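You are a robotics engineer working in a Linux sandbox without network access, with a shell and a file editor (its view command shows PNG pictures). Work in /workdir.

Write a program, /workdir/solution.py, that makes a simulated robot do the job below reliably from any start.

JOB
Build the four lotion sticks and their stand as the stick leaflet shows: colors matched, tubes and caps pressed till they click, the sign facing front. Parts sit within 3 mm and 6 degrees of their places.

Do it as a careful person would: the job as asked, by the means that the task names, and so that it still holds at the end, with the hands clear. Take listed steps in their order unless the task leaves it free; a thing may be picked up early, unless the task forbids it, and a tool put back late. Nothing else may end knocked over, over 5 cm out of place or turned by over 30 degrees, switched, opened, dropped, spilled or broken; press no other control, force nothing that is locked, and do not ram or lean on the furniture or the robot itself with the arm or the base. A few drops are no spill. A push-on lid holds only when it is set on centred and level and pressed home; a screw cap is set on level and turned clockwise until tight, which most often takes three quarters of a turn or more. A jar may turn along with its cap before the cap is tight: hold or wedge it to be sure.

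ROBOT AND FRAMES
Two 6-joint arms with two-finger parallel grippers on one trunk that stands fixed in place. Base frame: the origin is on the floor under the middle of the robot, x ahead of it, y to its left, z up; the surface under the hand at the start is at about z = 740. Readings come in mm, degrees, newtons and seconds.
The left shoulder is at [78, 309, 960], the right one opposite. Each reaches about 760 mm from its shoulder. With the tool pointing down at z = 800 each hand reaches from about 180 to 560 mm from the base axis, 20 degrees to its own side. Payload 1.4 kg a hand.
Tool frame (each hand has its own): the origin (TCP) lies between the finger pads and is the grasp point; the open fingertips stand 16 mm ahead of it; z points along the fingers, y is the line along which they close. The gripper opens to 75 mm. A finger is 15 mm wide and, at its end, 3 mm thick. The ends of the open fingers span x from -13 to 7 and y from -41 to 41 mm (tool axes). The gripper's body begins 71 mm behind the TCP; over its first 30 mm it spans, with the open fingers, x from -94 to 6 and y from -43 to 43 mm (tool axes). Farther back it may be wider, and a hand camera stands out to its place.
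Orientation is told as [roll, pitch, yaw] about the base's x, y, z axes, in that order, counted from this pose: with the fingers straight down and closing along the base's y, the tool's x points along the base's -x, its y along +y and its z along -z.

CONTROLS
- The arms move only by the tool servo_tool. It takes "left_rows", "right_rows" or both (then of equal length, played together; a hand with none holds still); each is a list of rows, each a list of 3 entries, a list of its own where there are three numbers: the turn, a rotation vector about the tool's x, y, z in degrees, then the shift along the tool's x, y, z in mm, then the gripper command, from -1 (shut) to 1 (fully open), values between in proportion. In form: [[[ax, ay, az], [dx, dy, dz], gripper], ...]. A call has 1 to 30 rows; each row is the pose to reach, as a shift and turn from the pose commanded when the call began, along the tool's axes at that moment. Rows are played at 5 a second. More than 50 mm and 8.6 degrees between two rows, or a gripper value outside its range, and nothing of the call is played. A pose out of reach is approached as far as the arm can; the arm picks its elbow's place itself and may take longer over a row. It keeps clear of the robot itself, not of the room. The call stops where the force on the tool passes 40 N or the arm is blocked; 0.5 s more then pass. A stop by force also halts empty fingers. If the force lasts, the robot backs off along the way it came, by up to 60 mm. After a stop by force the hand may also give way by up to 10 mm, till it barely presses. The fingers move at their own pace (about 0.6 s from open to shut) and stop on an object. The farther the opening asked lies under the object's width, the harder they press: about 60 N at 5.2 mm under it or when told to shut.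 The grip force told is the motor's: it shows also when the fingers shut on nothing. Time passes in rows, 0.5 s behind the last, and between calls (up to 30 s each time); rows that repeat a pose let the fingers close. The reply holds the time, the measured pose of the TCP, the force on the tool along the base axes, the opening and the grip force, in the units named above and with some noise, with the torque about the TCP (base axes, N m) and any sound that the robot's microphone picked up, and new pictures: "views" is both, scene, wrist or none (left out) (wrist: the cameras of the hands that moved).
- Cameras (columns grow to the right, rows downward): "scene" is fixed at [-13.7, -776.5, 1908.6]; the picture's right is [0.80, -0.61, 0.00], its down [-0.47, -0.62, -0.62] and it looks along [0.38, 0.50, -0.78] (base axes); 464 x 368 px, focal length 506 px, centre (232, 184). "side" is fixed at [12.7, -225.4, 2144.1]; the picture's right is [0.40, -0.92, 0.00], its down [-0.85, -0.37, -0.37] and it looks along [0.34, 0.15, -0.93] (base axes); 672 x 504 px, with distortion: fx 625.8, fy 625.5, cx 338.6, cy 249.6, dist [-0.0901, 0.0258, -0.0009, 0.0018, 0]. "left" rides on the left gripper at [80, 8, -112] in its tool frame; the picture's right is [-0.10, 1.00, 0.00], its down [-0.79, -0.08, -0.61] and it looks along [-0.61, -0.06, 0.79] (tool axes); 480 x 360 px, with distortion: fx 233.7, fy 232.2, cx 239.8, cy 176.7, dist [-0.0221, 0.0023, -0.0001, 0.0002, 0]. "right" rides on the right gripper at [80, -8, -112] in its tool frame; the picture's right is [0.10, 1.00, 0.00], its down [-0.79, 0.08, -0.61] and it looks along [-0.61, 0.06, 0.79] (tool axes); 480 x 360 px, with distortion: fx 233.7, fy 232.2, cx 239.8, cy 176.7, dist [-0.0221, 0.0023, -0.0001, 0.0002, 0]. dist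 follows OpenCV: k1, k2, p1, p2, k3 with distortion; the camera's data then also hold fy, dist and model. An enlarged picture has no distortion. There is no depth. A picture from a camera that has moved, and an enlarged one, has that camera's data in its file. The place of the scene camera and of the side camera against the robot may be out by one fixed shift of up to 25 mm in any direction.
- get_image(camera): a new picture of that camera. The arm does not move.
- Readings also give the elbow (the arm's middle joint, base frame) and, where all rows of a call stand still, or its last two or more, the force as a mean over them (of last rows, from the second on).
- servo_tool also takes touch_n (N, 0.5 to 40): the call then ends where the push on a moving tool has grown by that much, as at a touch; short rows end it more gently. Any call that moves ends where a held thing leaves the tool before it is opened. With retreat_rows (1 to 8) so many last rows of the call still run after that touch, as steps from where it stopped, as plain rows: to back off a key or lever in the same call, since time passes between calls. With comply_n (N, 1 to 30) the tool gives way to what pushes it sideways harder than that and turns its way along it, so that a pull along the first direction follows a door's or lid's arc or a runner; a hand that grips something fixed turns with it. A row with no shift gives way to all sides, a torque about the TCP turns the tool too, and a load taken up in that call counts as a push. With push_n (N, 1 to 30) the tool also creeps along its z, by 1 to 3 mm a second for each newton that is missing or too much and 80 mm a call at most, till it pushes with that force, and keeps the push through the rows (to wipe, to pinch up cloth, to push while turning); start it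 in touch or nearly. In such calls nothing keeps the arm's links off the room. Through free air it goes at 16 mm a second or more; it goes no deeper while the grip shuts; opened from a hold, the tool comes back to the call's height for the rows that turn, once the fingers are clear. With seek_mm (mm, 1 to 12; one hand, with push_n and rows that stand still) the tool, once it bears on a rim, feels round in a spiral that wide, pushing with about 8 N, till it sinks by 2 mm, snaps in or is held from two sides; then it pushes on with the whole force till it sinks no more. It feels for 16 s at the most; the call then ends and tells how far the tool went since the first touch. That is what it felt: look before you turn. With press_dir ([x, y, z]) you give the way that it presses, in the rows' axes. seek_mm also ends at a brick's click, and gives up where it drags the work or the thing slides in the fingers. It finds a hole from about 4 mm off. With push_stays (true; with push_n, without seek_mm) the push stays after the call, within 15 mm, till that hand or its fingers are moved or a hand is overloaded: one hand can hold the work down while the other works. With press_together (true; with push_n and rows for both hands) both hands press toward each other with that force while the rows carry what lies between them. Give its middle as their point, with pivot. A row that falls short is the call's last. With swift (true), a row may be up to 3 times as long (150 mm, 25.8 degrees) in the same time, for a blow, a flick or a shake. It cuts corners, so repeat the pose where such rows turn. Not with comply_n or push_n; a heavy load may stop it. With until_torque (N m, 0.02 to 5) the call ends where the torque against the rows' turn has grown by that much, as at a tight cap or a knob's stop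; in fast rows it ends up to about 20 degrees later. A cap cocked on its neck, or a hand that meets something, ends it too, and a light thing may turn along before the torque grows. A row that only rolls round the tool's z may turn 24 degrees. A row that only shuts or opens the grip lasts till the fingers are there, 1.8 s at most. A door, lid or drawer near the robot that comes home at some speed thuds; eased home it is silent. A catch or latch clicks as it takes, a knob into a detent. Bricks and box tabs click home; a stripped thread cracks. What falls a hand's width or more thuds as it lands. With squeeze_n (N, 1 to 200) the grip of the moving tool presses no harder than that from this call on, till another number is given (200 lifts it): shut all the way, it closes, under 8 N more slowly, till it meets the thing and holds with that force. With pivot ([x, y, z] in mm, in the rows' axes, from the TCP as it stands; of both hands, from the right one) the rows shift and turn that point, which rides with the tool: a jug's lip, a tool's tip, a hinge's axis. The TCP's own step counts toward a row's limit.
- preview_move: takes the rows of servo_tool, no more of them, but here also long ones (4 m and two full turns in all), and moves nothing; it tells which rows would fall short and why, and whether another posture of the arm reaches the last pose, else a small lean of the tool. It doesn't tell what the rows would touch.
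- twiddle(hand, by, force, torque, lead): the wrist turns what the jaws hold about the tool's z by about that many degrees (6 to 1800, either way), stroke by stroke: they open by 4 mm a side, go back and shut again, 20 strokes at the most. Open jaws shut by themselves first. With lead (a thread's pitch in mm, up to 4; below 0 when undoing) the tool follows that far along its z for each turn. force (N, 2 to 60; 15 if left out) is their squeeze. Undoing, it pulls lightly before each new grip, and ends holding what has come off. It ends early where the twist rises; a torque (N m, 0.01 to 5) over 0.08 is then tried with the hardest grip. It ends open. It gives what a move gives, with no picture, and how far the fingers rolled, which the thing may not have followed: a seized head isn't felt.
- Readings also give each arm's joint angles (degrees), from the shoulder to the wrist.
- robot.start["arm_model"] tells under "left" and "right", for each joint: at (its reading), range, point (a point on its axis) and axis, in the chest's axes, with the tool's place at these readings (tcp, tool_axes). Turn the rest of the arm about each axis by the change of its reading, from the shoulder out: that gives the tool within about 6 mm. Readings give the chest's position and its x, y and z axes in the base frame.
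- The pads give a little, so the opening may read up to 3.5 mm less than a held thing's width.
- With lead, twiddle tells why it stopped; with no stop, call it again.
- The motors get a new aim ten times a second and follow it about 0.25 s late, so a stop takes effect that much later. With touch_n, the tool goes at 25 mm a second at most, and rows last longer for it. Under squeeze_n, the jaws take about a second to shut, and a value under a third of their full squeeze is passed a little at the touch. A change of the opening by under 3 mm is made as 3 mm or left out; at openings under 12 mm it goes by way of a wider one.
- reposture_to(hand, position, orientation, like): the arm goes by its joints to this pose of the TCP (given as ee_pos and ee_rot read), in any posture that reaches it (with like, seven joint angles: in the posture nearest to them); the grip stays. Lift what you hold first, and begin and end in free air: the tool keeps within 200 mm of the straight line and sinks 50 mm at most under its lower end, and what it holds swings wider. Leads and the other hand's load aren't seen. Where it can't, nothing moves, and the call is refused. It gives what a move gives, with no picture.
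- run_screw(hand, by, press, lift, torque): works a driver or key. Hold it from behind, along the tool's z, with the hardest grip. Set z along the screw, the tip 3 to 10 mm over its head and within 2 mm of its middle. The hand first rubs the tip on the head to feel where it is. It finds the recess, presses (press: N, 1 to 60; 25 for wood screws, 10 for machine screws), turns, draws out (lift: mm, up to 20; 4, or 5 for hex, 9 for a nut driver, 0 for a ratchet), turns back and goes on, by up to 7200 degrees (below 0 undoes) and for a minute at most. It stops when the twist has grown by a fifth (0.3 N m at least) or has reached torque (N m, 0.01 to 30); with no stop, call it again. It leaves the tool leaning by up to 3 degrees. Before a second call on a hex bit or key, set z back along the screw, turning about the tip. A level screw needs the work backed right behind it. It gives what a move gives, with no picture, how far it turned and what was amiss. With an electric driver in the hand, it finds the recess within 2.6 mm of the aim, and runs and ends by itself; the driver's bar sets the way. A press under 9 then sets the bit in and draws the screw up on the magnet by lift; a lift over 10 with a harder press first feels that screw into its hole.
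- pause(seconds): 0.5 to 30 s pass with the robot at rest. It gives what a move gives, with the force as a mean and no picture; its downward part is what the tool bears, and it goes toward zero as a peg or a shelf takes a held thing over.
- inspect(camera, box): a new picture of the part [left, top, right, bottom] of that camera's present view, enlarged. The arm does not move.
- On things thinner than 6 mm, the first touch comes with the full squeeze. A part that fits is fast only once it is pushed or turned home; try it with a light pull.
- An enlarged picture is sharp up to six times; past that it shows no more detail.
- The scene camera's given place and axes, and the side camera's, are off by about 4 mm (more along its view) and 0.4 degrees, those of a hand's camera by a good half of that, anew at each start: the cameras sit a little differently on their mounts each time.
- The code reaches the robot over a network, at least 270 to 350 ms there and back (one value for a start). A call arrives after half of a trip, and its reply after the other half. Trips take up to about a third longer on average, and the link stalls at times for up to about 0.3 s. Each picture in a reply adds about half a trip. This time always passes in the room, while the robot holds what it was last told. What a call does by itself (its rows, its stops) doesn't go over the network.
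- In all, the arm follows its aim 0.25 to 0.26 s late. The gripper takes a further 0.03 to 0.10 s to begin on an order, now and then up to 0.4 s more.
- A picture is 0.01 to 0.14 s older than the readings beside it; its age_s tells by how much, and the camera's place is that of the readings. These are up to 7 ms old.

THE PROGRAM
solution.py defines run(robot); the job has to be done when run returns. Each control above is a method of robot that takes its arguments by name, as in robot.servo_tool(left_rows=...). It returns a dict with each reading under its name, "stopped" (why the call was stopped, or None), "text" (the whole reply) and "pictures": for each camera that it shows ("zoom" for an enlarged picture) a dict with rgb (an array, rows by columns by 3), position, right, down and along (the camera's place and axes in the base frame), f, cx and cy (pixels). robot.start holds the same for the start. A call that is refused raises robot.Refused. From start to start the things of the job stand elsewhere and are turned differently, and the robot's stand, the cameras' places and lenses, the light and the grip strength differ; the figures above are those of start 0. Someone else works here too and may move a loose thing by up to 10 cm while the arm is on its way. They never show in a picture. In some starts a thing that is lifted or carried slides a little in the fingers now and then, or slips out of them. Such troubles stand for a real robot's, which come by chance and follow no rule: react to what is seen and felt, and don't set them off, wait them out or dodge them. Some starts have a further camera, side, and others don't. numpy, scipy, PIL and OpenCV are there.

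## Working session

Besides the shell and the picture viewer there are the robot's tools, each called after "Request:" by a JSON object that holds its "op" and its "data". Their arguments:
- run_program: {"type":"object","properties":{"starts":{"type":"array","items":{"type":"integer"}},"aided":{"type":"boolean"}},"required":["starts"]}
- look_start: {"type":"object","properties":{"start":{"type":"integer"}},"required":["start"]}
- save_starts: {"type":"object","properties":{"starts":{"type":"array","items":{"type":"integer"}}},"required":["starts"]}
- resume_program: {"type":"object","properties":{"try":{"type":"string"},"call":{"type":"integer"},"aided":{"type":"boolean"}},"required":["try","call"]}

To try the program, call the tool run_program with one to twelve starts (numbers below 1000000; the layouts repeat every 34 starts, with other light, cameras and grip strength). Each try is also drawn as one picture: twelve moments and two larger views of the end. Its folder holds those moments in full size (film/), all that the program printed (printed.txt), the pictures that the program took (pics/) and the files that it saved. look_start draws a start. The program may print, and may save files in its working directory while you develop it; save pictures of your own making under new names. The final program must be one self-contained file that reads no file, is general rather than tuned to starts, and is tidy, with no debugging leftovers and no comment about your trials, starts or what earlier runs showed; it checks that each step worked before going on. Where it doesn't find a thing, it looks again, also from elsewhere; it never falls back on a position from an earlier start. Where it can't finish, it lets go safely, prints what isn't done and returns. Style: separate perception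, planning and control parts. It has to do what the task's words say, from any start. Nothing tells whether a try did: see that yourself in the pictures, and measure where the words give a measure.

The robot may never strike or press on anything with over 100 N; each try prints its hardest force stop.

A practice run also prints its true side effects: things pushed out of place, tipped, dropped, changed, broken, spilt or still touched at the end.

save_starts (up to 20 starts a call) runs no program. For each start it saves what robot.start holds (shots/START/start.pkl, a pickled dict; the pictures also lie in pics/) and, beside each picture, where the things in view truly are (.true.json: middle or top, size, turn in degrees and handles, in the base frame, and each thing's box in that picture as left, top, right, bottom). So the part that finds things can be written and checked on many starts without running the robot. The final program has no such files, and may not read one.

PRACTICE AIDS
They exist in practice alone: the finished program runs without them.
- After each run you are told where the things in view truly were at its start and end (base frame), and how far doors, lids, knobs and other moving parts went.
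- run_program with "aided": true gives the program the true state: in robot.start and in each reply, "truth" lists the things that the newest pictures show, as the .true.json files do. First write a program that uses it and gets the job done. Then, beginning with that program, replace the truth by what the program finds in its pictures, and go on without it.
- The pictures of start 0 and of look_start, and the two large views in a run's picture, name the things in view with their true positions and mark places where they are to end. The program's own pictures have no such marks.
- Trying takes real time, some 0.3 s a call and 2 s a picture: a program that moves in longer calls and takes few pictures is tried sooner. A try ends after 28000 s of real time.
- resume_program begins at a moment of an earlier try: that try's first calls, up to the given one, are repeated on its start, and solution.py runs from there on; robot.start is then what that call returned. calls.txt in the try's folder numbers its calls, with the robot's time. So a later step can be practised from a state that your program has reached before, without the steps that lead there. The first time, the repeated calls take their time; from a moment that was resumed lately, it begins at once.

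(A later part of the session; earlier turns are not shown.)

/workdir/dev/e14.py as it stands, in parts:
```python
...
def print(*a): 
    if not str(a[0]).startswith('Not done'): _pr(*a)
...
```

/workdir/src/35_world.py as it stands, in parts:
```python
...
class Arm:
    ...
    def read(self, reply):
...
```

```bash
cd /workdir && cat src/35_world.py; cat dev/job.py dev/hooks.py
```

```text
# ======================================================================================
# Perception 3: where the things are, and where the hands truly are
# ======================================================================================

# Spreads of a pose (x, y, z and the turns about them) for a thing that has just been ...
SPOTTED = (25, 25, 0.2, 0.2, 0.2, 8)
SHIFTED = (4, 4, 0.1, 0.1, 0.1, 2)
SWIVELLED = (4, 4, 0.1, 0.1, 0.1, 5)
SLID_ALONG = (7, 7, 0.6, 0.2, 0.2, 5)
TOUCHED = (0.6, 0.6, 0.05, 0.05, 0.05, 0.3)
SEATED = (0.7, 0.7, 1.5, 1.2, 1.2, 2)
UPRIGHT = (0.3, 0.3, 0.2, 0.1, 0.1, 1)
ROCKED = (0.3, 0.3, 0.1, 0.7, 0.7, 0)
NUDGED = (1.5, 1.5, 3, 3, 3, 2)
GRIPPED = (2, 0.15, 2, 0.4, 3, 0.4)
CARRIED = (1, 0.03, 1, 0.1, 1.5, 0.1)
SLID = (4, 0.1, 6, 0.3, 10, 0.3)


class Belief:
    """The covariance of one Kalman filter over the errors of both arms and the places of all things."""

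    def __init__(self):
        self.covariance = np.zeros((0, 0))

    def allot(self, spread):
        block = slice(len(self.covariance), len(self.covariance) + len(spread))
        self.covariance = block_diag(self.covariance, np.diag(np.square(spread)))
        return block

    def forget(self, block, keep=0.0):
        self.covariance[block] *= keep
        self.covariance[:, block] *= keep

    def loosen(self, block, root):
        self.covariance[block, block] += root @ root.T

    def widen(self, block, slopes):
        """Slopes by a block of the state as slopes by the whole state."""
        whole = np.zeros((len(slopes), len(self.covariance)))
        whole[:, block] = slopes
        return whole

    def learn(self, slopes, before, values, after):
        """The step of the state once slopes @ state, of covariance `before`, is found to be `values`."""
        gain = np.linalg.solve(before, slopes @ self.covariance).T
        self.covariance += gain @ (after - before) @ gain.T
        self.covariance = (self.covariance + self.covariance.T) / 2
        return gain @ values


class Thing:
    """`place` is a thing's pose on its carrier, which is an arm, the stand, or None for the table."""

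    def __init__(self, name, kind, shape, material, belief, colour=None):
        self.name, self.kind, self.colour = name, kind, colour
        self.shapes = shape, shape.above(HOLDER_HEIGHT) if kind == "post" else shape
        self.material, self.belief = MATERIAL[material], belief
        self.block = belief.allot(SPOTTED)
        self.carrier = self.place = self.last_seen = None
        self.built = False

    @property
    def shape(self):
        """As long as a post stands in its holder, its foot doesn't show."""
        return self.shapes[self.carrier is None]

    @property
    def known(self):
        return self.place is not None and (not isinstance(self.carrier, Thing) or self.carrier.known)

    @property
    def pose(self):
        return self.carrier.pose @ self.place if self.carrier else self.place

    @property
    def middle(self):
        return apply(self.pose, self.shape.middle)

    @property
    def skin(self):
        return apply(self.pose, self.shape.skin)

    def put(self, pose, spread, carrier=None):
        self.carrier, self.place = carrier, inverse(carrier.pose) @ pose if carrier else pose
        self.belief.forget(self.block)
        self.loosen(spread)

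    def lose(self):
        self.last_seen = self.pose if self.known else self.last_seen
        self.carrier = self.place = None
        self.built = False

    def loosen(self, spread):
        """Allows for a further move; a held thing turns about the pads, any other about its foot."""
        arm = self.place[:3, 3] - PAD if isinstance(self.carrier, Arm) else np.zeros(3)
        self.belief.loosen(self.block, lever(arm) * spread)

    def slopes(self):
        """How the thing shifts and turns with the filter's state."""
        if not self.carrier:
            return self.belief.widen(self.block, np.eye(6))
        frame = self.carrier.pose
        return (self.belief.widen(self.block, block_diag(frame[:3, :3], frame[:3, :3]))
                + lever(self.pose[:3, 3] - frame[:3, 3]) @ self.carrier.slopes())


class Arm:
    """An arm's readings, their errors, and from both the tool's true `pose`.

    The errors are those of the joints, of the arm's foot, a drift that changes as the arm moves,
    and the camera's seat.
    """

    BENT, FOOT, DRIFT, SEAT = slice(0, 6), slice(6, 9), slice(9, 15), slice(15, 21)
    SPREAD = np.repeat([1.5, 2.5, 12, 1.0, 0.25, 1.8, 0.2], 3)
    BACKLASH = np.repeat([0.3, 0.06], 3)

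    def __init__(self, name, start, picture, belief):
        self.name, self.belief = name, belief
        self.side = 1 if name == "left" else -1
        chest = shift(start["chest position"])
        chest[:3, :3] = Rotation.from_matrix(np.array(start["chest axes"]).T).as_matrix()
        self.chain = Chain(start["arm_model"][name], chest)
        self.errors = np.zeros(len(self.SPREAD))
        self.block = belief.allot(self.SPREAD)
        self.angles = self.held = None
        self.gain = np.ones(3)
        self.read(start)
        self.lens = View(picture)
        self.mount = inverse(self.reading) @ self.lens.pose

    def read(self, reply):
        self.reading = shift(reply[f"{self.name}_ee_pos"]) @ DOWN
        angles = Rotation.from_euler("xyz", reply[f"{self.name}_ee_rot"], degrees=True)
        self.reading[:3, :3] = angles.as_matrix() @ self.reading[:3, :3]
        self.opening = reply[f"{self.name}_gripper_width"]
        told = np.array(reply[f"{self.name}_joint angles"], float)[JOINTS]
        exact = self.chain.refine(self.reading, told)
        before, self.angles = self.angles, told if exact is None else exact
        if before is not None:
            keep = np.exp(-length(self.angles - before) / 60)
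            self.errors[self.DRIFT] *= keep
            drift = slice(self.block.start + self.DRIFT.start, self.block.start + self.DRIFT.stop)
            self.belief.forget(drift, keep)
            self.belief.loosen(drift, np.diag(self.SPREAD[self.DRIFT] * np.sqrt(1 - keep ** 2) + self.BACKLASH))
        self.pose = self.pose_at(self.angles)

    def correct(self, step):
        self.errors += step
        self.pose = self.pose_at(self.angles)

    def pose_at(self, angles):
        bent = self.chain.forward(angles + self.errors[self.BENT])[0]
        return nudge(shift(self.errors[self.FOOT]) @ bent, self.errors[self.DRIFT])

    def angles_for(self, pose, near=None):
        goal = shift(-self.errors[self.FOOT]) @ nudge(pose, -self.errors[self.DRIFT])
        if near is None:
            return self.chain.solve(goal, self.errors[self.BENT])
        return self.chain.refine(goal, near, self.errors[self.BENT])

    @property
    def camera(self):
        return self.pose @ nudge(self.mount, self.errors[self.SEAT])

    def slopes(self):
        """How the tool shifts and turns with the filter's state."""
        joints = self.chain.jacobian(self.angles + self.errors[self.BENT], self.pose[:3, 3] - self.errors[self.FOOT])
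        return self.belief.widen(self.block, np.hstack([joints, np.eye(6)[:, :3], np.eye(6), np.zeros((6, 6))]))

    def camera_slopes(self):
        seat = np.hstack([np.zeros((6, self.SEAT.start)), block_diag(self.pose[:3, :3], self.pose[:3, :3])])
        return lever(self.camera[:3, 3] - self.pose[:3, 3]) @ self.slopes() + self.belief.widen(self.block, seat)

    @property
    def hand(self):
        return hand_shape(round(self.opening)), self.pose


class World:
    def __init__(self, start, pictures):
        self.belief = Belief()
        self.arms = [Arm(name, start, pictures[name], self.belief) for name in ("left", "right")]
        self.left_start = self.arms[0].pose[:3, 3]
        self.things = []
        self.stand = self.add("stand", "stand", stand_shape(), "wood")
        self.trays = [self.add(f"{arm.name} tray", "tray", tray_shape(), "tray") for arm in self.arms]
        self.parts = {kind: [self.add(f"{colour} {kind}", kind, make(colour), shade + colour, colour)
                             for colour in COLOURS]
                      for kind, make, shade in (("dial", dial_shape, ""), ("tube", tube_shape, ""),
                                                ("refill", refill_shape, "pale "), ("cap", cap_shape, ""))}
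        self.parts["post"] = [self.add(f"{order} post", "post", post_shape(), "wood") for order in ("first", "second")]
        self.parts["sign"] = [self.add("sign", "sign", sign_shape(), "wood")]

    def add(self, name, kind, shape, material, colour=None):
        self.things.append(Thing(name, kind, shape, material, self.belief, colour))
        return self.things[-1]

    def known(self):
        return [thing for thing in self.things if thing.known]

    def other(self, arm):
        return self.arms[arm is self.arms[0]]

    @property
    def wall(self):
        """How near the wall on the left can be: beyond the tray, and beyond where the hand stood at first."""
        tray = self.trays[0]
        return max(440, self.left_start[1] + 55, tray.skin[:, 1].max() + 60 if tray.known else 0)

    def floor(self, point):
        """The height of the tray or table under a point."""
        for tray in self.trays:
            if not tray.known or tray.shape.gap(apply(inverse(tray.pose), [(*point[:2], TABLE_Z + 2)]))[0] < 0:
                return TRAY_Z
        return TABLE_Z

    def in_the_way(self, camera, but=()):
        """Everything that can hide things from a camera, in that camera's axes."""
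        bodies = [arm.hand for arm in self.arms]
        bodies += [(thing.shape, thing.pose) for thing in self.known() if thing not in but and thing.kind != "tray"]
        return [(shape, inverse(camera) @ pose) for shape, pose in bodies]

    def neighbours(self, arm, view, target, most=7):
        """The stand and the parts nearest to a thing, as far as a picture shows them."""
        back = inverse(arm.camera)
        things = [thing for thing in self.known() if thing is not target and thing.kind != "tray"
                  and not (thing.built and thing.kind == "refill") and 30 < apply(back, thing.middle)[2] < 500
                  and view.shows(view.pixels(apply(back, thing.skin))).mean() > (0.05 if thing is self.stand else 0.3)]
        return sorted(things, key=lambda thing: (thing is not self.stand, length(thing.middle - target.middle)))[:most]

    def match(self, arm, view, things):
        """Fits the things and the camera to a picture, led by the first thing; learns nothing yet."""
        camera, poses = arm.camera, [thing.pose for thing in things]
        slopes = np.vstack([arm.camera_slopes()] + [thing.slopes() for thing in things])
        noise = [model_noise(thing.shape, thing.middle - camera[:3, 3]) for thing in things]
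        before = slopes @ self.belief.covariance @ slopes.T + block_diag(CAMERA_NOISE, *noise)

        def layers_of(values):
            back = inverse(nudge(camera, values[:6]))
            return [Layer(view, thing.shape, back @ nudge(pose, step), back[:3, 2])
                    for thing, pose, step in zip(things, poses, values[6:].reshape(-1, 6))]

        return Match(things, slopes, before, align_shapes(layers_of, before, self.in_the_way(camera, things)))

    def accept(self, match):
        step = self.belief.learn(match.slopes, match.before, match.fit.values, match.fit.covariance)
        for arm in self.arms:
            arm.correct(step[arm.block])
        for thing in self.known():
            thing.place = nudge(thing.place, step[thing.block])

    def compare(self, arm, view, part, moves, margin):
        """Long edges fit even when a part is moved or turned along them, so such places are compared."""
        places, fits = [part.place] + [part.place @ move for move in moves], []
        for place in places:
            part.place = place
            fits.append(self.match(arm, view, [part]).fit)
        scores = [fit.support[0] * (fit.seen[0] > 0.9 * fits[0].seen[0]) for fit in fits]
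        if max(scores) > max(scores[0] + margin, FITS):
            part.place = places[np.argmax(scores)]
            part.loosen(SLID if part.carrier in self.arms else SWIVELLED)
        else:
            part.place = places[0]

    def measure(self, arm, view, target, sure=False):
        """Refines a thing, its neighbours and the arm's errors from a picture.

        Returns the things that were seen, or none if that thing isn't at or near its place.
        A held part counts as having slid only if that fits clearly better. The hand that holds a post
        sees it nearly end-on, so it leaves swings to the other camera, and slides too if that one is `sure`.
        """
        end_on = target.kind == "post" and target.carrier is arm
        if target.kind == "sign" and target.carrier is not self.stand:
            self.compare(arm, view, target, [shift(X * by) for by in (-12, 12, -24, 24, -36, 36)], 0.05)
        elif target.kind == "post" and target.carrier is None:
            self.compare(arm, view, target, [turn(Z * by) for by in (-15, 15, -30, 30)], 0.08)
        elif end_on and not sure and target.pose[2, 3] > TABLE_Z + STAND_TOP + 5:
            self.compare(arm, view, target, [shift(-Z * by) for by in (7, 14, 21, 28)], 0.14)
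        covariance, place, held = self.belief.covariance.copy(), target.place, target.carrier in self.arms
        needed, attempts = FITS, 1 if end_on and sure else 6 if held and not end_on else 2
        for attempt, swung in enumerate((0, 0, 10, -10, 20, -20)[:attempts]):
            if attempt == 1:
                target.loosen(SLID if held else NUDGED if target.carrier else SHIFTED)
            target.place = nudge(place, np.r_[0, 0, 0, Y * swung], PAD)
            match = self.match(arm, view, [target] + self.neighbours(arm, view, target))
            if match.fit.seen[0] < HIDDEN:
                break
            good = [target] + [thing for thing, support in zip(match.things[1:], match.fit.support[1:]) if support > FITS]
            if len(good) < len(match.things):
                match = self.match(arm, view, good)
            if match.fit.support[0] > needed:
                self.accept(match)
                return good
            if held and attempt == 0:
                needed = max(FITS + 0.1, match.fit.support[0] + 0.12)
        self.belief.covariance, target.place = covariance, place
        return []


Match = namedtuple("Match", "things slopes before fit")
FITS, HIDDEN = 0.5, 0.05
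CAMERA_NOISE = np.diag(np.repeat([0.1, 0.04], 3) ** 2)


def model_noise(shape, sight):
    """The covariance of what a fit gets wrong because the model isn't quite the thing."""
    return block_diag(0.1 ** 2 * np.eye(3) + 0.003 ** 2 * np.outer(sight, sight),
                      np.degrees(0.15 / shape.radius) ** 2 * np.eye(3))


def align_shapes(layers_of, covariance, hidden_by):
    """Like fit_shapes, but first slides the picture of the first shape as far as it may be off."""
    def pixel(values):
        layer = layers_of(values)[0]
        return layer.view.pixels(apply(layer.pose, layer.shape.middle))

    start = np.zeros(len(covariance))
    centre = pixel(start)
    slopes = np.zeros((2, len(start)))
    slopes[:, :12] = np.stack([(pixel(0.01 * step) - centre) / 0.01 for step in np.eye(len(start))[:12]], 1)
    spread = slopes @ covariance @ slopes.T + np.eye(2)
    span = min(3 * np.sqrt(np.linalg.eigvalsh(spread)[-1]), 90)
    while span > 5:
        first, *others = layers_of(start)
        offset, _ = slide(*first, hidden_by + [(other.shape, other.pose) for other in others], span)
        start = start + covariance @ slopes.T @ np.linalg.solve(spread, offset)
        span /= 6
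    return fit_shapes(layers_of, covariance, hidden_by, 10, start)
def wrap_method(cls,name,after=None,before=None):
    f=getattr(cls,name)
    def g(self,*a,**k):
        if before: before(self,*a,**k)
        r=f(self,*a,**k)
        if after: after(self,r,*a,**k)
        return r
    setattr(cls,name,g)
class Stat: lands=dips=0;t0=0
def _look(s,r,touched=False):
    m=difference(s.part.pose,s.target())
    say(sys._getframe(2+(sys._getframe(2).f_code.co_name=='watch')).f_code.co_name,s.part.name,''.join(str(r.count(t)) for t in [s.part]+(s.bases or [s.world.stand])),m[:3],m[3:],'grasp',T(s.part.place),'F',np.array(Dev.F),*[f'lean {lean(t.place):.1f}' for t in s.bases])
wrap_method(Fitter,'look',_look)
def _inc(n):
    def f(*a,**k): setattr(Stat,n,getattr(Stat,n)+1)
    return f
wrap_method(Driver,'land',_inc('lands'));wrap_method(Fitter,'dip',_inc('dips'))
def _take(s,part,plan): say('=====',part.name,plan.arm.name,'tilt',round(180-lean(plan.hold)),'headings',round(bearing(-(part.pose@plan.hold)[:3,0])),round(bearing(-(plan.end@plan.hold)[:3,0])))
wrap_method(Builder,'take',lambda s,r,part,plan: say('held',T(part.place),turn_of(plan.hold@part.place),plan.arm.opening),_take)
def _placed(s,r,part,plan):
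    say('PLACED',part.built,rel(s.world,part),'lands',Stat.lands,'dips',Stat.dips,f'cpu {time.process_time():.0f}');Stat.lands=Stat.dips=0;save(s.driver,part.name.replace(' ','_'))
wrap_method(Builder,'assemble',_placed)
wrap_method(Builder,'set_aside',lambda s,r,part:(say('ASIDE done',part.name,part.known and T(part.pose)),save(s.driver,f'aside{Dev.calls}')),lambda s,part:say('ASIDE',part.name))
wrap_method(Scout,'find_slot',lambda s,r,arm,post:say('slot',post.name,r,round(yaw_of(post.place))))
_allows=Driver.allows
def allows(s,arm,path):
    r=_allows(s,arm,path);Dev.calls+=1
    if not r: say('  PREVIEW refused',arm.name,T(arm.pose),T(arm.pose_at(path[-1])))
    return r
Driver.allows=allows
wrap_method(Scout,'survey',lambda s,r:(show(s.world),save(s.driver,'survey')))
wrap_method(Builder,'drag_stand',lambda s,r:(say('DRAGGED',T(s.world.stand.pose),round(yaw_of(s.world.stand.pose))),save(s.driver,'stand')))
wrap_method(Builder,'recover',lambda s,r:save(s.driver,f'recover{Dev.calls}'),lambda s:say('TROUBLE',sys.exc_info()[1],[f.name for f in traceback.extract_tb(sys.exc_info()[2])][2:]))
wrap_method(Scout,'locate',None,lambda s,t:t.known or say('LOCATE',t.name,t.last_seen))
wrap_method(Scout,'find',lambda s,r,arm,view,t,*a:say('find',t.name,r,T(t.pose) if r else '',round(lean(t.pose)) if r else ''))
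_run=run
def run(robot):
    Dev.keep=KEEP
    if STATE:
        import glob
        q='*' in STATE and (np.array(robot.start['left_joint angles'])[JOINTS],np.array(robot.start['right_joint angles'])[JOINTS])
        def miss(f): s=pickle.load(open(f,'rb'))['things'];return sum(length(a['angles']-b) for a,b in zip(s[-2:],q))
        state=min(glob.glob(STATE),key=miss) if '*' in STATE else STATE
        d=begin(robot,state);Scout.balance_colours=Scout.survey=lambda s:None
    else: d=begin(robot)
    Driver.__new__=lambda c,r:d;Driver.__init__=lambda s,r:None
    try: _run(robot)
    except Exception: say(traceback.format_exc()[-600:],loud=True)
    say('END');print(Dev.calls,'calls',f'{Dev.t:.0f}s cpu {time.process_time():.0f}')


# ---------------------------------------------------------------- development hooks
import pickle,time,os,sys,traceback
np.set_printoptions(precision=1,suppress=True,linewidth=220)
class Dev:
    n=0;calls=0;log=open('dev.txt','w');t=0;driver=None;last=None;truth={};keep=True;reply=None;F=0;loud=False
def T(x): return x[:3,3]
def say(*a,loud=False):
    line=f'[{Dev.calls} {Dev.t:.0f}s] '+' '.join(str(x) for x in a)
    Dev.log.write(line+'\n');Dev.log.flush()
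    if loud: print(line)
def short(n): return ''.join(w[0] for w in n.split()[:-1])+n.split()[-1][:3].title()
def draw_layers(layers,hidden):
    v=layers[0].view;im=np.ascontiguousarray((255*(np.clip(v.rgb,0,255)/255)**.8).astype(np.uint8)[...,::-1])
    for l in layers:
        c=visible_contour(*l,[(o.shape,o.pose) for o in layers if o is not l]+list(hidden))[0]
        if not len(c.points): continue
        px,n,sh=trace(v,c,l.pose);o,w=edge_candidates(v,c,px,n,2);s=np.minimum(1,(w*np.exp(-.5*o**2)).max(1)/.3)
        for p,k in zip(px,s): cv2.circle(im,tuple((p*16).astype(int)),14,(0,int(255*k),int(255*(1-k))) if k<.99 else (255,255,0),-1,cv2.LINE_AA,4)
    return im
_align=align_shapes
def align_shapes(layers_of,covariance,hidden_by):
    fit=_align(layers_of,covariance,hidden_by);Dev.n+=1
    L=layers_of(fit.values);names={id(t.shape):t.name for t in Dev.driver.world.things}
    nm=[names.get(id(l.shape),'?') for l in L]
    im=draw_layers(L,hidden_by);cv2.putText(im,f'{Dev.n} {nm[0]} {fit.support[0]:.2f}',(4,352),0,.55,(0,255,255),1,cv2.LINE_AA)
    os.makedirs('fit',exist_ok=True);cv2.imwrite(f'fit/{Dev.n:04d}.jpg',im)
    say(f'  fit{Dev.n}',' '.join(f'{short(n)}:{s:.2f}' for n,s in zip(nm[:4],fit.support)),f'({len(nm)}) seen {fit.seen[0]:.2f}',fit.values[:6],fit.values[6:12])
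    if Dev.last is not None and Dev.keep:
        pickle.dump(dict(pic=Dev.last,gain=Dev.gain,names=nm,poses=[l.pose for l in L],up=L[0].up,support=fit.support,seen=fit.seen,
             hidden=[(names.get(id(s),None),p) for s,p in hidden_by],openings=[a.opening for a in Dev.driver.world.arms]),open(f'fit/{Dev.n:04d}.pkl','wb'))
    return fit
_call=Driver.call
def call(self,name,**k):
    Dev.driver=self;q0={a.name:a.angles for a in self.world.arms};r0={a.name:a.reading for a in self.world.arms}
    r=_call(self,name,**k);Dev.calls+=1;Dev.t=r.get('t',Dev.t);Dev.reply=r
    if name in('inspect','get_image'):
        Dev.last=list(r['pictures'].values())[0];Dev.gain=[a.gain for a in self.world.arms if a.name==k['camera']][0]
    else:
        known=('t:','left_','right_','chest','left joints','right joints')
        extra=[l[:150] for l in r['text'].split('\n') if l and not l.startswith(known)]
        for a in self.world.arms:
            if a.name+'_rows' in k or k.get('hand')==a.name:
                Dev.F=r[a.name+'_ft_force'];rows=k.get(a.name+'_rows',[[[0,0,0],[0,0,0],0]])
                goal=r0[a.name]@shift(rows[-1][1])@turn(rows[-1][0]);q=a.chain.refine(goal,a.angles)
                if q is not None: open('moves.txt','a').write(' '.join([str(Dev.calls),a.name[0],str(len(rows)),str(int(len(k)>1)),str(int(a.held is not None))]+[f'{x:.3f}' for x in (*q0[a.name],*q,*a.angles)])+'\n')
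                say(f'  {a.name[0].upper()} n={len(rows)}',T(goal)-T(r0[a.name]),*[f'{x}={y}' for x,y in k.items() if 'rows' not in x and x!='press_dir'],'err',T(a.reading)-T(goal),'at',T(a.pose),'F',np.array(r[a.name+'_ft_force']),'w',a.opening,r[a.name+'_finger_force'],(r['stopped'] or '')[:90],*extra)
    return r
Driver.call=call
_init=Driver.__init__
def init(self,robot): Dev.driver=None;_init(self,robot);Dev.calls=2;Dev.driver=self
Driver.__init__=init
def show(world):
    for t in world.known(): say('   ',t.name,t.pose[:3,3],f'yaw {bearing(t.pose[:3,0]):.1f} lean {lean(t.pose):.1f}')
    for a in world.arms: say('   ',a.name,a.errors)
def rel(w,th): P=inverse(w.stand.pose)@th.pose;return f'{th.name} on stand {T(P)} lean {lean(P):.1f} yaw {bearing(P[:3,0]):.1f}'
def state_of(o): return {k:(('ref',v.name) if isinstance(v,(Thing,Arm)) else v) for k,v in o.__dict__.items() if k not in('belief','shapes','chain','lens')}
def save(d,name):
    w=d.world
    pickle.dump(dict(calls=Dev.calls,cov=w.belief.covariance,things=[state_of(t) for t in w.things+w.arms],asked=d.asked,start=Dev.start,pics=Dev.pics),open(f'{name}.state','wb'))
    say('SAVED',name,'after call',Dev.calls)
def begin(robot,state=None):
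    if state is None:
        Dev.start={k:v for k,v in robot.start.items() if k!='pictures'};Dev.pics={k:robot.start['pictures'][k] for k in('left','right')};return Driver(robot)
    s=pickle.load(open(state,'rb'));Dev.start,Dev.pics=s['start'],s['pics']
    d=Driver.__new__(Driver);d.robot=robot;d.world=w=World(s['start'],s['pics']);d.asked=s['asked'];d.sounds=[]
    by={t.name:t for t in w.things+w.arms};w.belief.covariance=s['cov']
    for t,v in zip(w.things+w.arms,s['things']): t.__dict__.update({k:(by[x[1]] if isinstance(x,tuple) and x and x[0]=='ref' else x) for k,x in v.items()})
    Dev.driver=d;Dev.calls=s['calls'];return d
```

```bash
cd /workdir && for r in $(ls -d runs/0{45,46,47,48,49,5,6}*_start* 2>/dev/null); do if [ -f $r/printed.txt ]; then m=$(grep -v "calls .*cpu\|All parts" $r/printed.txt | sort | uniq -c | sed 's/^ *//' | tr '\n' ';' | cut -c1-220); [ -n "$m" ] && echo "$(basename $r): $m"; fi; done; echo; ls -d runs/0{45,46,47,48,49,5,6}*_start* | wc -l
```

```text
045_start46: 1 514.7 [513.4, -538.0, 835.5] [-6.4, 2.8, -0.4] 0.0 10.3 stopped in row 7 (right hand): the held thing left the tool; the commanded pose is now the measured one;
046_start46: 1 513.8 [513.5, -538.2, 834.5] [-1.5, 1.0, -2.1] 21.8 23.7 None;
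047_start39: 1 the orange cap isn't where it was;
047_start41: 1 the stand isn't where it was;
047_start52: 1 the second post doesn't go in;
048_start44: 2 [('slotted post', None), ('slotted post', None)];1 grip [625.9 293.6 869.8] [0.2, 0.6, -0.1] 15.3 32.4 None;1 lift [627.1 293.1 911.9] [0.2, -0.3, -0.2] 15.3 32.2 None;1 start [626.  293.5 869.8] [1.1, -0.2, -0.3] 15.5
049_start70: 1 the orange tube isn't where it was;
049_start71: 1 the green tube isn't where it was;
050_start74: 1 the right hand can't reach [ 601. -421.  843.];
050_start76: 2 the second post doesn't go home;
050_start77: 2 the fingers missed the second post;
050_start78: 1 Not done: sign;7 the fingers missed the sign;1 the sign is farther away than it seemed;2 the sign isn't in its seat;
050_start79: 1 Not done: sign;6 the fingers missed the sign;1 the left hand can't reach [327. -20. 973.];2 the sign isn't in its seat;
051_start78: 1 the purple tube isn't where it was;1 the sign is farther away than it seemed;
051_start79: 1 the purple dial isn't where it was;
051_start80: 1 the blue tube isn't where it was;
052_start82: 1 the orange tube isn't where it was;
052_start84: 1 Not done: sign;10 no hand can move the stand;
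052_start85: 1 the blue dial isn't where it was;
053_start84: 1 Not done: purple dial, green dial, orange dial, blue dial, purple tube, green tube, orange tube, blue tube, purple refill, green refill, orange refill, blue refill, purple cap, green cap, orange cap, blue cap, first po
054_start84: 1 Not done: purple dial, green dial, orange dial, blue dial, purple tube, green tube, orange tube, blue tube, purple refill, green refill, orange refill, blue refill, purple cap, green cap, orange cap, blue cap, first po
055_start105: 1 the green tube isn't where it was;
056_start110: 1 the stand isn't where it was;
056_start112: 1 the sign is farther away than it seemed;
057_start114: 1 the stand isn't where it was;
057_start116: 1 the stand isn't where it was;
057_start118: 1 the green tube isn't where it was;
060_start120: 1 the stand didn't follow the hand;
060_start121: 1 Not done: sign;8 the sign is nowhere to be seen;1 the sign isn't in its seat;1 the sign isn't where it was;
060_start136: 1 the purple dial isn't where it was;
061_start121: 1 the sign has caught on its seat;
062_start141: 1 Not done: sign;10 no hand can move the stand;
062_start142: 1 the stand isn't where it was;
063_start141: 5 no hand can move the stand;

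77
```

```bash
cd /workdir && grep -l "held thing left\|isn't in the fingers" runs/*/dev.txt runs/*/printed.txt 2>/dev/null | head -40; cat tools/sum.py | head -60
```

```text
runs/009_start18/dev.txt
runs/023_start1/dev.txt
runs/023_start3/dev.txt
runs/023_start7/dev.txt
runs/024_start10/dev.txt
runs/024_start12/dev.txt
runs/026_start0/dev.txt
runs/026_start10/dev.txt
runs/026_start8/dev.txt
runs/031_start10/dev.txt
runs/031_start14/dev.txt
runs/031_start3/dev.txt
runs/032_start3/dev.txt
runs/038_start46/dev.txt
runs/038_start49/dev.txt
runs/051_start81/dev.txt
runs/052_start84/dev.txt
runs/052_start85/dev.txt
runs/053_start84/dev.txt
runs/055_start105/dev.txt
runs/057_start117/dev.txt
runs/060_start120/dev.txt
runs/023_start1/printed.txt
runs/026_start0/printed.txt
runs/026_start8/printed.txt
runs/027_start0/printed.txt
runs/027_start42/printed.txt
runs/038_start46/printed.txt
runs/038_start49/printed.txt
runs/045_start46/printed.txt
"""sum.py RUN : one line of retries per start, then the troubles"""
import re,glob,sys
for f in sorted(glob.glob(f'/workdir/runs/{sys.argv[1]}_*/dev.txt'),key=lambda f:int(f.split('start')[1].split('/')[0])):
    t=open(f).read();o=[]
    for m in re.finditer(r'PLACED (\w+) (?:(\w)\w* )?(\w+) on stand .*lands (\d+) dips (\d+)',t):
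        if int(m[5])>1 or m[1]=='False' or int(m[4])>5: o.append(f"{m[2] or ''}{m[3]}:{m[4]}/{m[5]}{'' if m[1]=='True' else '!'}")
    print(f.split('/')[3][4:],'drags',t.count('DRAGGED'),'placed',t.count('PLACED True'),*o,'oor',t.count('out of reach'),'prev',t.count('PREVIEW'),'aside',t.count('ASIDE done'),'thud',t.count('thud'))
    for m in list(re.finditer(r'\[(\d+) \d+s\] TROUBLE (.*?) \[(.*)\]',t))[:int(sys.argv[2]) if len(sys.argv)>2 else 4]:
        print('     ',m[1],m[2],'<',*[x for x in re.findall(r"'(\w+)'",m[3]) if x not in('g','call','play','follow','place')][-3:])
```

```bash
cd /workdir && for r in 031_start10 031_start14 032_start3 051_start81 052_start84 052_start85 055_start105 057_start117 060_start120; do echo "== $r"; grep -n "held thing left" runs/$r/dev.txt | cut -c1-200 | head -3; n=$(grep -n "held thing left" runs/$r/dev.txt | head -1 | cut -d: -f1); head -n $n runs/$r/dev.txt | grep "=====\|DRAGGED" | tail -1 | cut -c1-100; done
```

```text
== 031_start10
146:[65 85s]   R n=5 [0. 0. 0.] push_n=1 comply_n=1 err [-3.6 20.4  5.5] at [270.2  -0.5 788.9] F [ 2.1 -0.6  5.4] w 7.6 7.0 stopped in row 5 (right hand): the held thing left the tool; the commanded 
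== 031_start14
159:[70 91s]   R n=5 [ 5.6 36.8 -8.5] push_n=4.0 err [ -7.  -26.6   9.5] at [270.8 -42.1 789.2] F [-1.9 -2.4  2.6] w 10.4 0.8 stopped in row 5 (right hand): the held thing left the tool; the commanded
== 032_start3
139:[60 76s]   R n=27 [-222.7   13.    -1.9] push_n=3.0 err [190.5  -6.5   8.9] at [466.8 -23.1 783.5] F [-2.3 -0.7  3.5] w 6.4 4.1 stopped in row 10 (right hand): the held thing left the tool; the co
158:[75 99s]   R n=27 [-201.4    6.4   -1.4] push_n=3.0 err [170.6  -1.5   9.7] at [447.8 -18.3 783.9] F [-5.  -2.3  2.6] w 3.4 0.0 stopped in row 11 (right hand): the held thing left the tool; the co
179:[92 125s]   R n=26 [-184.4    3.7   -1.1] push_n=3.0 err [148.6   8.4   8.2] at [425.6  -8.6 783.9] F [-0.6  0.8  3.6] w 7.8 2.7 stopped in row 12 (right hand): the held thing left the tool; the c
== 051_start81
171:[70 85s]   R n=7 [-64.1   4.   -1.4] err [ 0.2 -3.3  4.1] at [358.9 -94.2 789.2] F [0.3 0.3 0.1] w 0.0 43.0 stopped in row 7 (right hand): the held thing left the tool; the commanded pose is now t
== 052_start84
154:[63 74s]   R n=6 [-59.1   0.1   3.2] err [26.6 -0.6  2.8] at [363.7 -75.6 785.2] F [1.4 0.8 0.4] w 0.0 38.9 stopped in row 4 (right hand): the held thing left the tool; the commanded pose is now t
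171:[77 93s]   R n=6 [-53.8   1.8   4.8] err [28.4 -1.5 -0.9] at [350.9 -76.1 781.5] F [ 1.6  0.2 -0.2] w 0.0 40.3 stopped in row 3 (right hand): the held thing left the tool; the commanded pose is no
204:[104 127s]   R n=7 [-61.5   2.7   4.8] err [36.6 -2.5 -1.4] at [343.  -77.4 781.2] F [ 0.2  0.7 -2.1] w 0.0 40.0 stopped in row 3 (right hand): the held thing left the tool; the commanded pose is 
== 052_start85
157:[64 80s]   R n=7 [-60.3  -0.4   2.9] err [-2.9 -1.6  1.4] at [ 365.1 -145.   785.8] F [0.9 1.3 0. ] w 0.0 40.9 stopped in row 7 (right hand): the held thing left the tool; the commanded pose is no
== 055_start105
154:[60 78s]   R n=11 [-100.    -3.1   -1.8] err [-27.3  -2.9   4.8] at [333.  -28.9 787.8] F [ 0.  -0.1 -1.2] w 0.0 38.7 stopped in row 11 (right hand): the held thing left the tool; the commanded po
== 057_start117
150:[61 75s]   R n=7 [-29.2  44.   -1.9] err [ 33.6 -44.    2.5] at [ 295.6 -125.   789.9] F [ 0.1 -0.2 -1.2] w 0.0 37.7 stopped in row 1 (right hand): the held thing left the tool; the commanded pose
== 060_start120
154:[64 82s]   R n=5 [-28.   26.1   0.8] err [-1.9  8.   2.8] at [502.3  -8.8 785.9] F [-0.7 -0.5  1.4] w 0.0 46.5 stopped in row 5 (right hand): the held thing left the tool; the commanded pose is no
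```

```bash
cd /workdir && for r in 009_start18 023_start1 023_start3 023_start7 024_start10 024_start12 026_start0 026_start10 026_start8 031_start3 038_start46 038_start49; do n=$(grep -n "held thing left\|isn't in the fingers" runs/$r/dev.txt | head -1 | cut -d: -f1); echo "== $r $(head -n $n runs/$r/dev.txt | grep "=====\|DRAGGED" | tail -1 | cut -c1-70)"; sed -n ${n}p runs/$r/dev.txt | cut -c1-170; done; grep -l thud runs/0[4-6]*/dev.txt
```

```text
== 009_start18 
[53 73s]   R n=6 [-48.1  27.6   1. ] err [30.5 -0.3  3.6] at [507.9  20.  786.2] F [0.9 0.6 0. ] w 0.0 46.2 stopped in row 5 (right hand): the held thing left the tool; t
== 023_start1 [522 849s] ===== blue refill right tilt 15 headings 45 44
[529 859s] TROUBLE the blue refill isn't in the fingers ['g', 'place', 'g', 'take', 'line', 'follow', 'play', 'call', 'call']
== 023_start3 
[49 73s]   R n=8 [-70.7   1.6  -0.6] push_n=2 err [37.6  6.5  6.2] at [466.4 -22.7 784.8] F [-1.8 -1.2 -0.6] w 0.0 38.8 stopped in row 8 (right hand): the held thing left
== 023_start7 
[54 78s]   R n=3 [13.2 16.8 -2.9] push_n=2 err [-8.  -3.5  5. ] at [274.2 -20.3 783.9] F [-0.8 -0.4  1.6] w 0.0 29.3 stopped in row 3 (right hand): the held thing left th
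== 024_start10 [81 160s] DRAGGED [275.  -34.1 740. ] -91
[94 184s]   R n=3 [20.5 18.5  0.4] push_n=2 err [-12.2 -15.2   1.5] at [242.   -1.2 784.7] F [ 0.  -0.4  1.3] w 0.0 37.4 stopped in row 3 (right hand): the held thing lef
== 024_start12 
[54 92s]   R n=5 [0. 0. 0.] push_n=1 comply_n=1 err [-4.9 15.6  2.5] at [262.3   3.6 787.9] F [ 0.6  2.4 -0.1] w 0.0 39.5 stopped in row 1 (right hand): the held thing le
== 026_start0 [834 1136s] ===== sign right tilt 22 headings 86 90
[851 1162s] TROUBLE the sign isn't in the fingers ['place', 'g', 'assemble', 'g', 'take', 'line', 'follow', 'play', 'call', 'call']
== 026_start10 
[66 87s]   R n=5 [0. 0. 0.] push_n=1 comply_n=1 err [ 1.9 14.9  5.2] at [278.1   2.9 789.7] F [ 0.2  0.3 -0.9] w 0.0 37.1 stopped in row 5 (right hand): the held thing le
== 026_start8 [1038 1508s] ===== sign right tilt 22 headings 92 91
[1049 1529s] TROUBLE the sign isn't in the fingers ['place', 'g', 'assemble', 'g', 'take', 'line', 'follow', 'play', 'call', 'call']
== 031_start3 
[62 77s]   R n=8 [-70.5  -2.7  -0.7] push_n=4.0 err [45.9  5.7  8.6] at [474.  -24.3 783.1] F [1.5 2.4 4.5] w 8.5 2.5 stopped in row 8 (right hand): the held thing left t
== 038_start46 [328 490s] ===== purple refill right tilt 15 headings -30 60
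[342 511s] TROUBLE the purple refill isn't in the fingers ['place', 'g', 'assemble', 'g', 'take', 'line', 'follow', 'play', 'call', 'call']
== 038_start49 [662 970s] ===== second post left tilt 22 headings -2 -90
[676 992s] TROUBLE the second post isn't in the fingers ['place', 'g', 'assemble', 'g', 'take', 'line', 'follow', 'play', 'call', 'call']
runs/060_start121/dev.txt
```

```bash
cd /workdir && ls runs/063_start141 | head -30; ls runs/063_start141/film; python - <<'E'
import re,glob
src=''.join(open(f).read() for f in sorted(glob.glob('src/[0-9]*.py')))
import ast
t=ast.parse(src)
names=[]
for n in ast.walk(t):
    if isinstance(n,(ast.FunctionDef,ast.ClassDef)): names.append(n.name)
for n in t.body:
    if isinstance(n,ast.Assign):
        for x in ast.walk(n.targets[0]):
            if isinstance(x,ast.Name): names.append(x.id)
    if isinstance(n,(ast.Import,ast.ImportFrom)): names+= [a.asname or a.name for a in n.names]
print([n for n in set(names) if len(re.findall(r'\b'+n+r'\b',src))<2])
print('long lines',[(i+1,len(l)) for i,l in enumerate(src.split('\n')) if len(l)>120])
# unused args / locals
for f in ast.walk(t):
    if isinstance(f,ast.FunctionDef):
        loads={x.id for x in ast.walk(f) if isinstance(x,ast.Name) and isinstance(x.ctx,ast.Load)}
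        st={x.id for x in ast.walk(f) if isinstance(x,ast.Name) and isinstance(x.ctx,ast.Store)}|{a.arg for a in f.args.args}
        u=st-loads-{'_','self'}
        if u: print(f.name,u)
E
grep -n "wrap(" dev/*.py tools/*.py | head; python -m pyflakes --version; python -m flake8 --version; python -m pycodestyle --version
```

```text
calls.txt
dev.txt
film
film.png
fit
moves.txt
pics
printed.txt
recover838.state
recover840.state
recover841.state
sign.state
solution.py
00_0s.png
01_49s.png
02_88s.png
03_141s.png
04_223s.png
05_307s.png
06_476s.png
07_622s.png
08_771s.png
09_952s.png
10_1111s.png
11_1343s.png
['run']
long lines [(407, 122), (643, 122), (710, 121), (1010, 122), (1158, 121), (1200, 122)]
python3.13: No module named pyflakes
python3.13: No module named flake8
python3.13: No module named pycodestyle
```

```bash
cd /workdir && cat src/[0-9]*.py > /tmp/all.py && for n in 407 643 710 1010 1158 1200; do sed -n ${n}p /tmp/all.py; done; grep -n "tool_pose(" /tmp/all.py | cut -c1-170; grep -n "settle(\|\.land(\|\.park(.*False\|fit_shapes(\|edge_candidates(\|neighbours(\|\.picture(" /tmp/all.py | cut -c1-170; grep -n "roll" dev/*.py | head -5
```

```text
    return Shape().lathe([(0, 0, "grey"), (r, 0, "grey"), (r, z1, c), (r, h - 2, c), (r - 0.8, h, c), (0, h, c)], [h - 2])
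        squared = np.maximum(0, c * c * xx + 2 * c * s * xy + s * s * yy - 4 * (s * s * xx - 2 * c * s * xy + c * c * yy))
            offset, score = slide(view, shape, back @ placed(rest, centre), up, hidden_by, max(0.6 * size, 0.4 * extent))
            good = [target] + [thing for thing, support in zip(match.things[1:], match.fit.support[1:]) if support > FITS]
    detours = np.random.default_rng(0).normal(size=(100, 6)) * np.linspace(0, 1, 100)[:, None] * (20, 30, 35, 25, 15, 15)
                      for by in range(-75, 76, 15) for tilt in (10, 25, 38, 50, 60) for distance in (250, 300, 350, 400)])
117:def tool_pose(position, heading, tilt=0.0, roll=0.0):
1167:    return tool_pose((290, 350 * arm.side, 1000), 0, 5)
1199:    tools = np.array([tool_pose(middle, heading + by, tilt) @ shift(-sight * distance - arm.mount[:3, 3])
1317:    return np.array([turn(Z * heading) @ tool_pose(Z * HANDLING[part.kind].height, 0, tilt) @ shift(-PAD)
1442:    return [tool_pose((*spot, STAND_TOP - WELL_DEPTH + 1.5 + 0.07 * tilt), heading, tilt) @ shift(0, 0, -16)
1762:                driver.travel(arm, tool_pose(place, heading, tilt))
1779:            self.driver.travel(arm, tool_pose((300, 300 * arm.side, 1000), 0), WIDEST)
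558:def edge_candidates(view, contour, pixels, normals, reach, count=4):
591:def fit_shapes(layers_of, spread, hidden_by=(), reach=8, start=None):
612:                rows.append((np.stack(slopes, 1), *edge_candidates(layer.view, contour, pixels, normals, radius),
945:    def neighbours(self, arm, view, target, most=7):
1007:            match = self.match(arm, view, [target] + self.neighbours(arm, view, target))
1050:    return fit_shapes(layers_of, covariance, hidden_by, 10, start)
1557:            self.park(self.world.other(arm), False)
1558:            self.park(arm, False)
1570:    def settle(self, arm, goal, within, at=PAD):
1660:        view = self.driver.picture(arm, np.vstack([t.skin for t in things]) if points is None else points, margin)
1724:            close = self.driver.picture(arm, apply(pose, thing.shape.skin), 20)
1742:        view = self.driver.picture(arm, post.skin[post.shape.skin[:, 2] > 100], 6)
1763:                view = driver.picture(arm)
1780:            arm.gain = white_balance(arm, self.driver.picture(arm))
1801:        view = self.driver.picture(arm)
1897:            self.driver.land(self.arm, nudge(self.arm.pose, gain * step))
1996:        driver.settle(arm, thing.pose @ hold, 0.8)
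```

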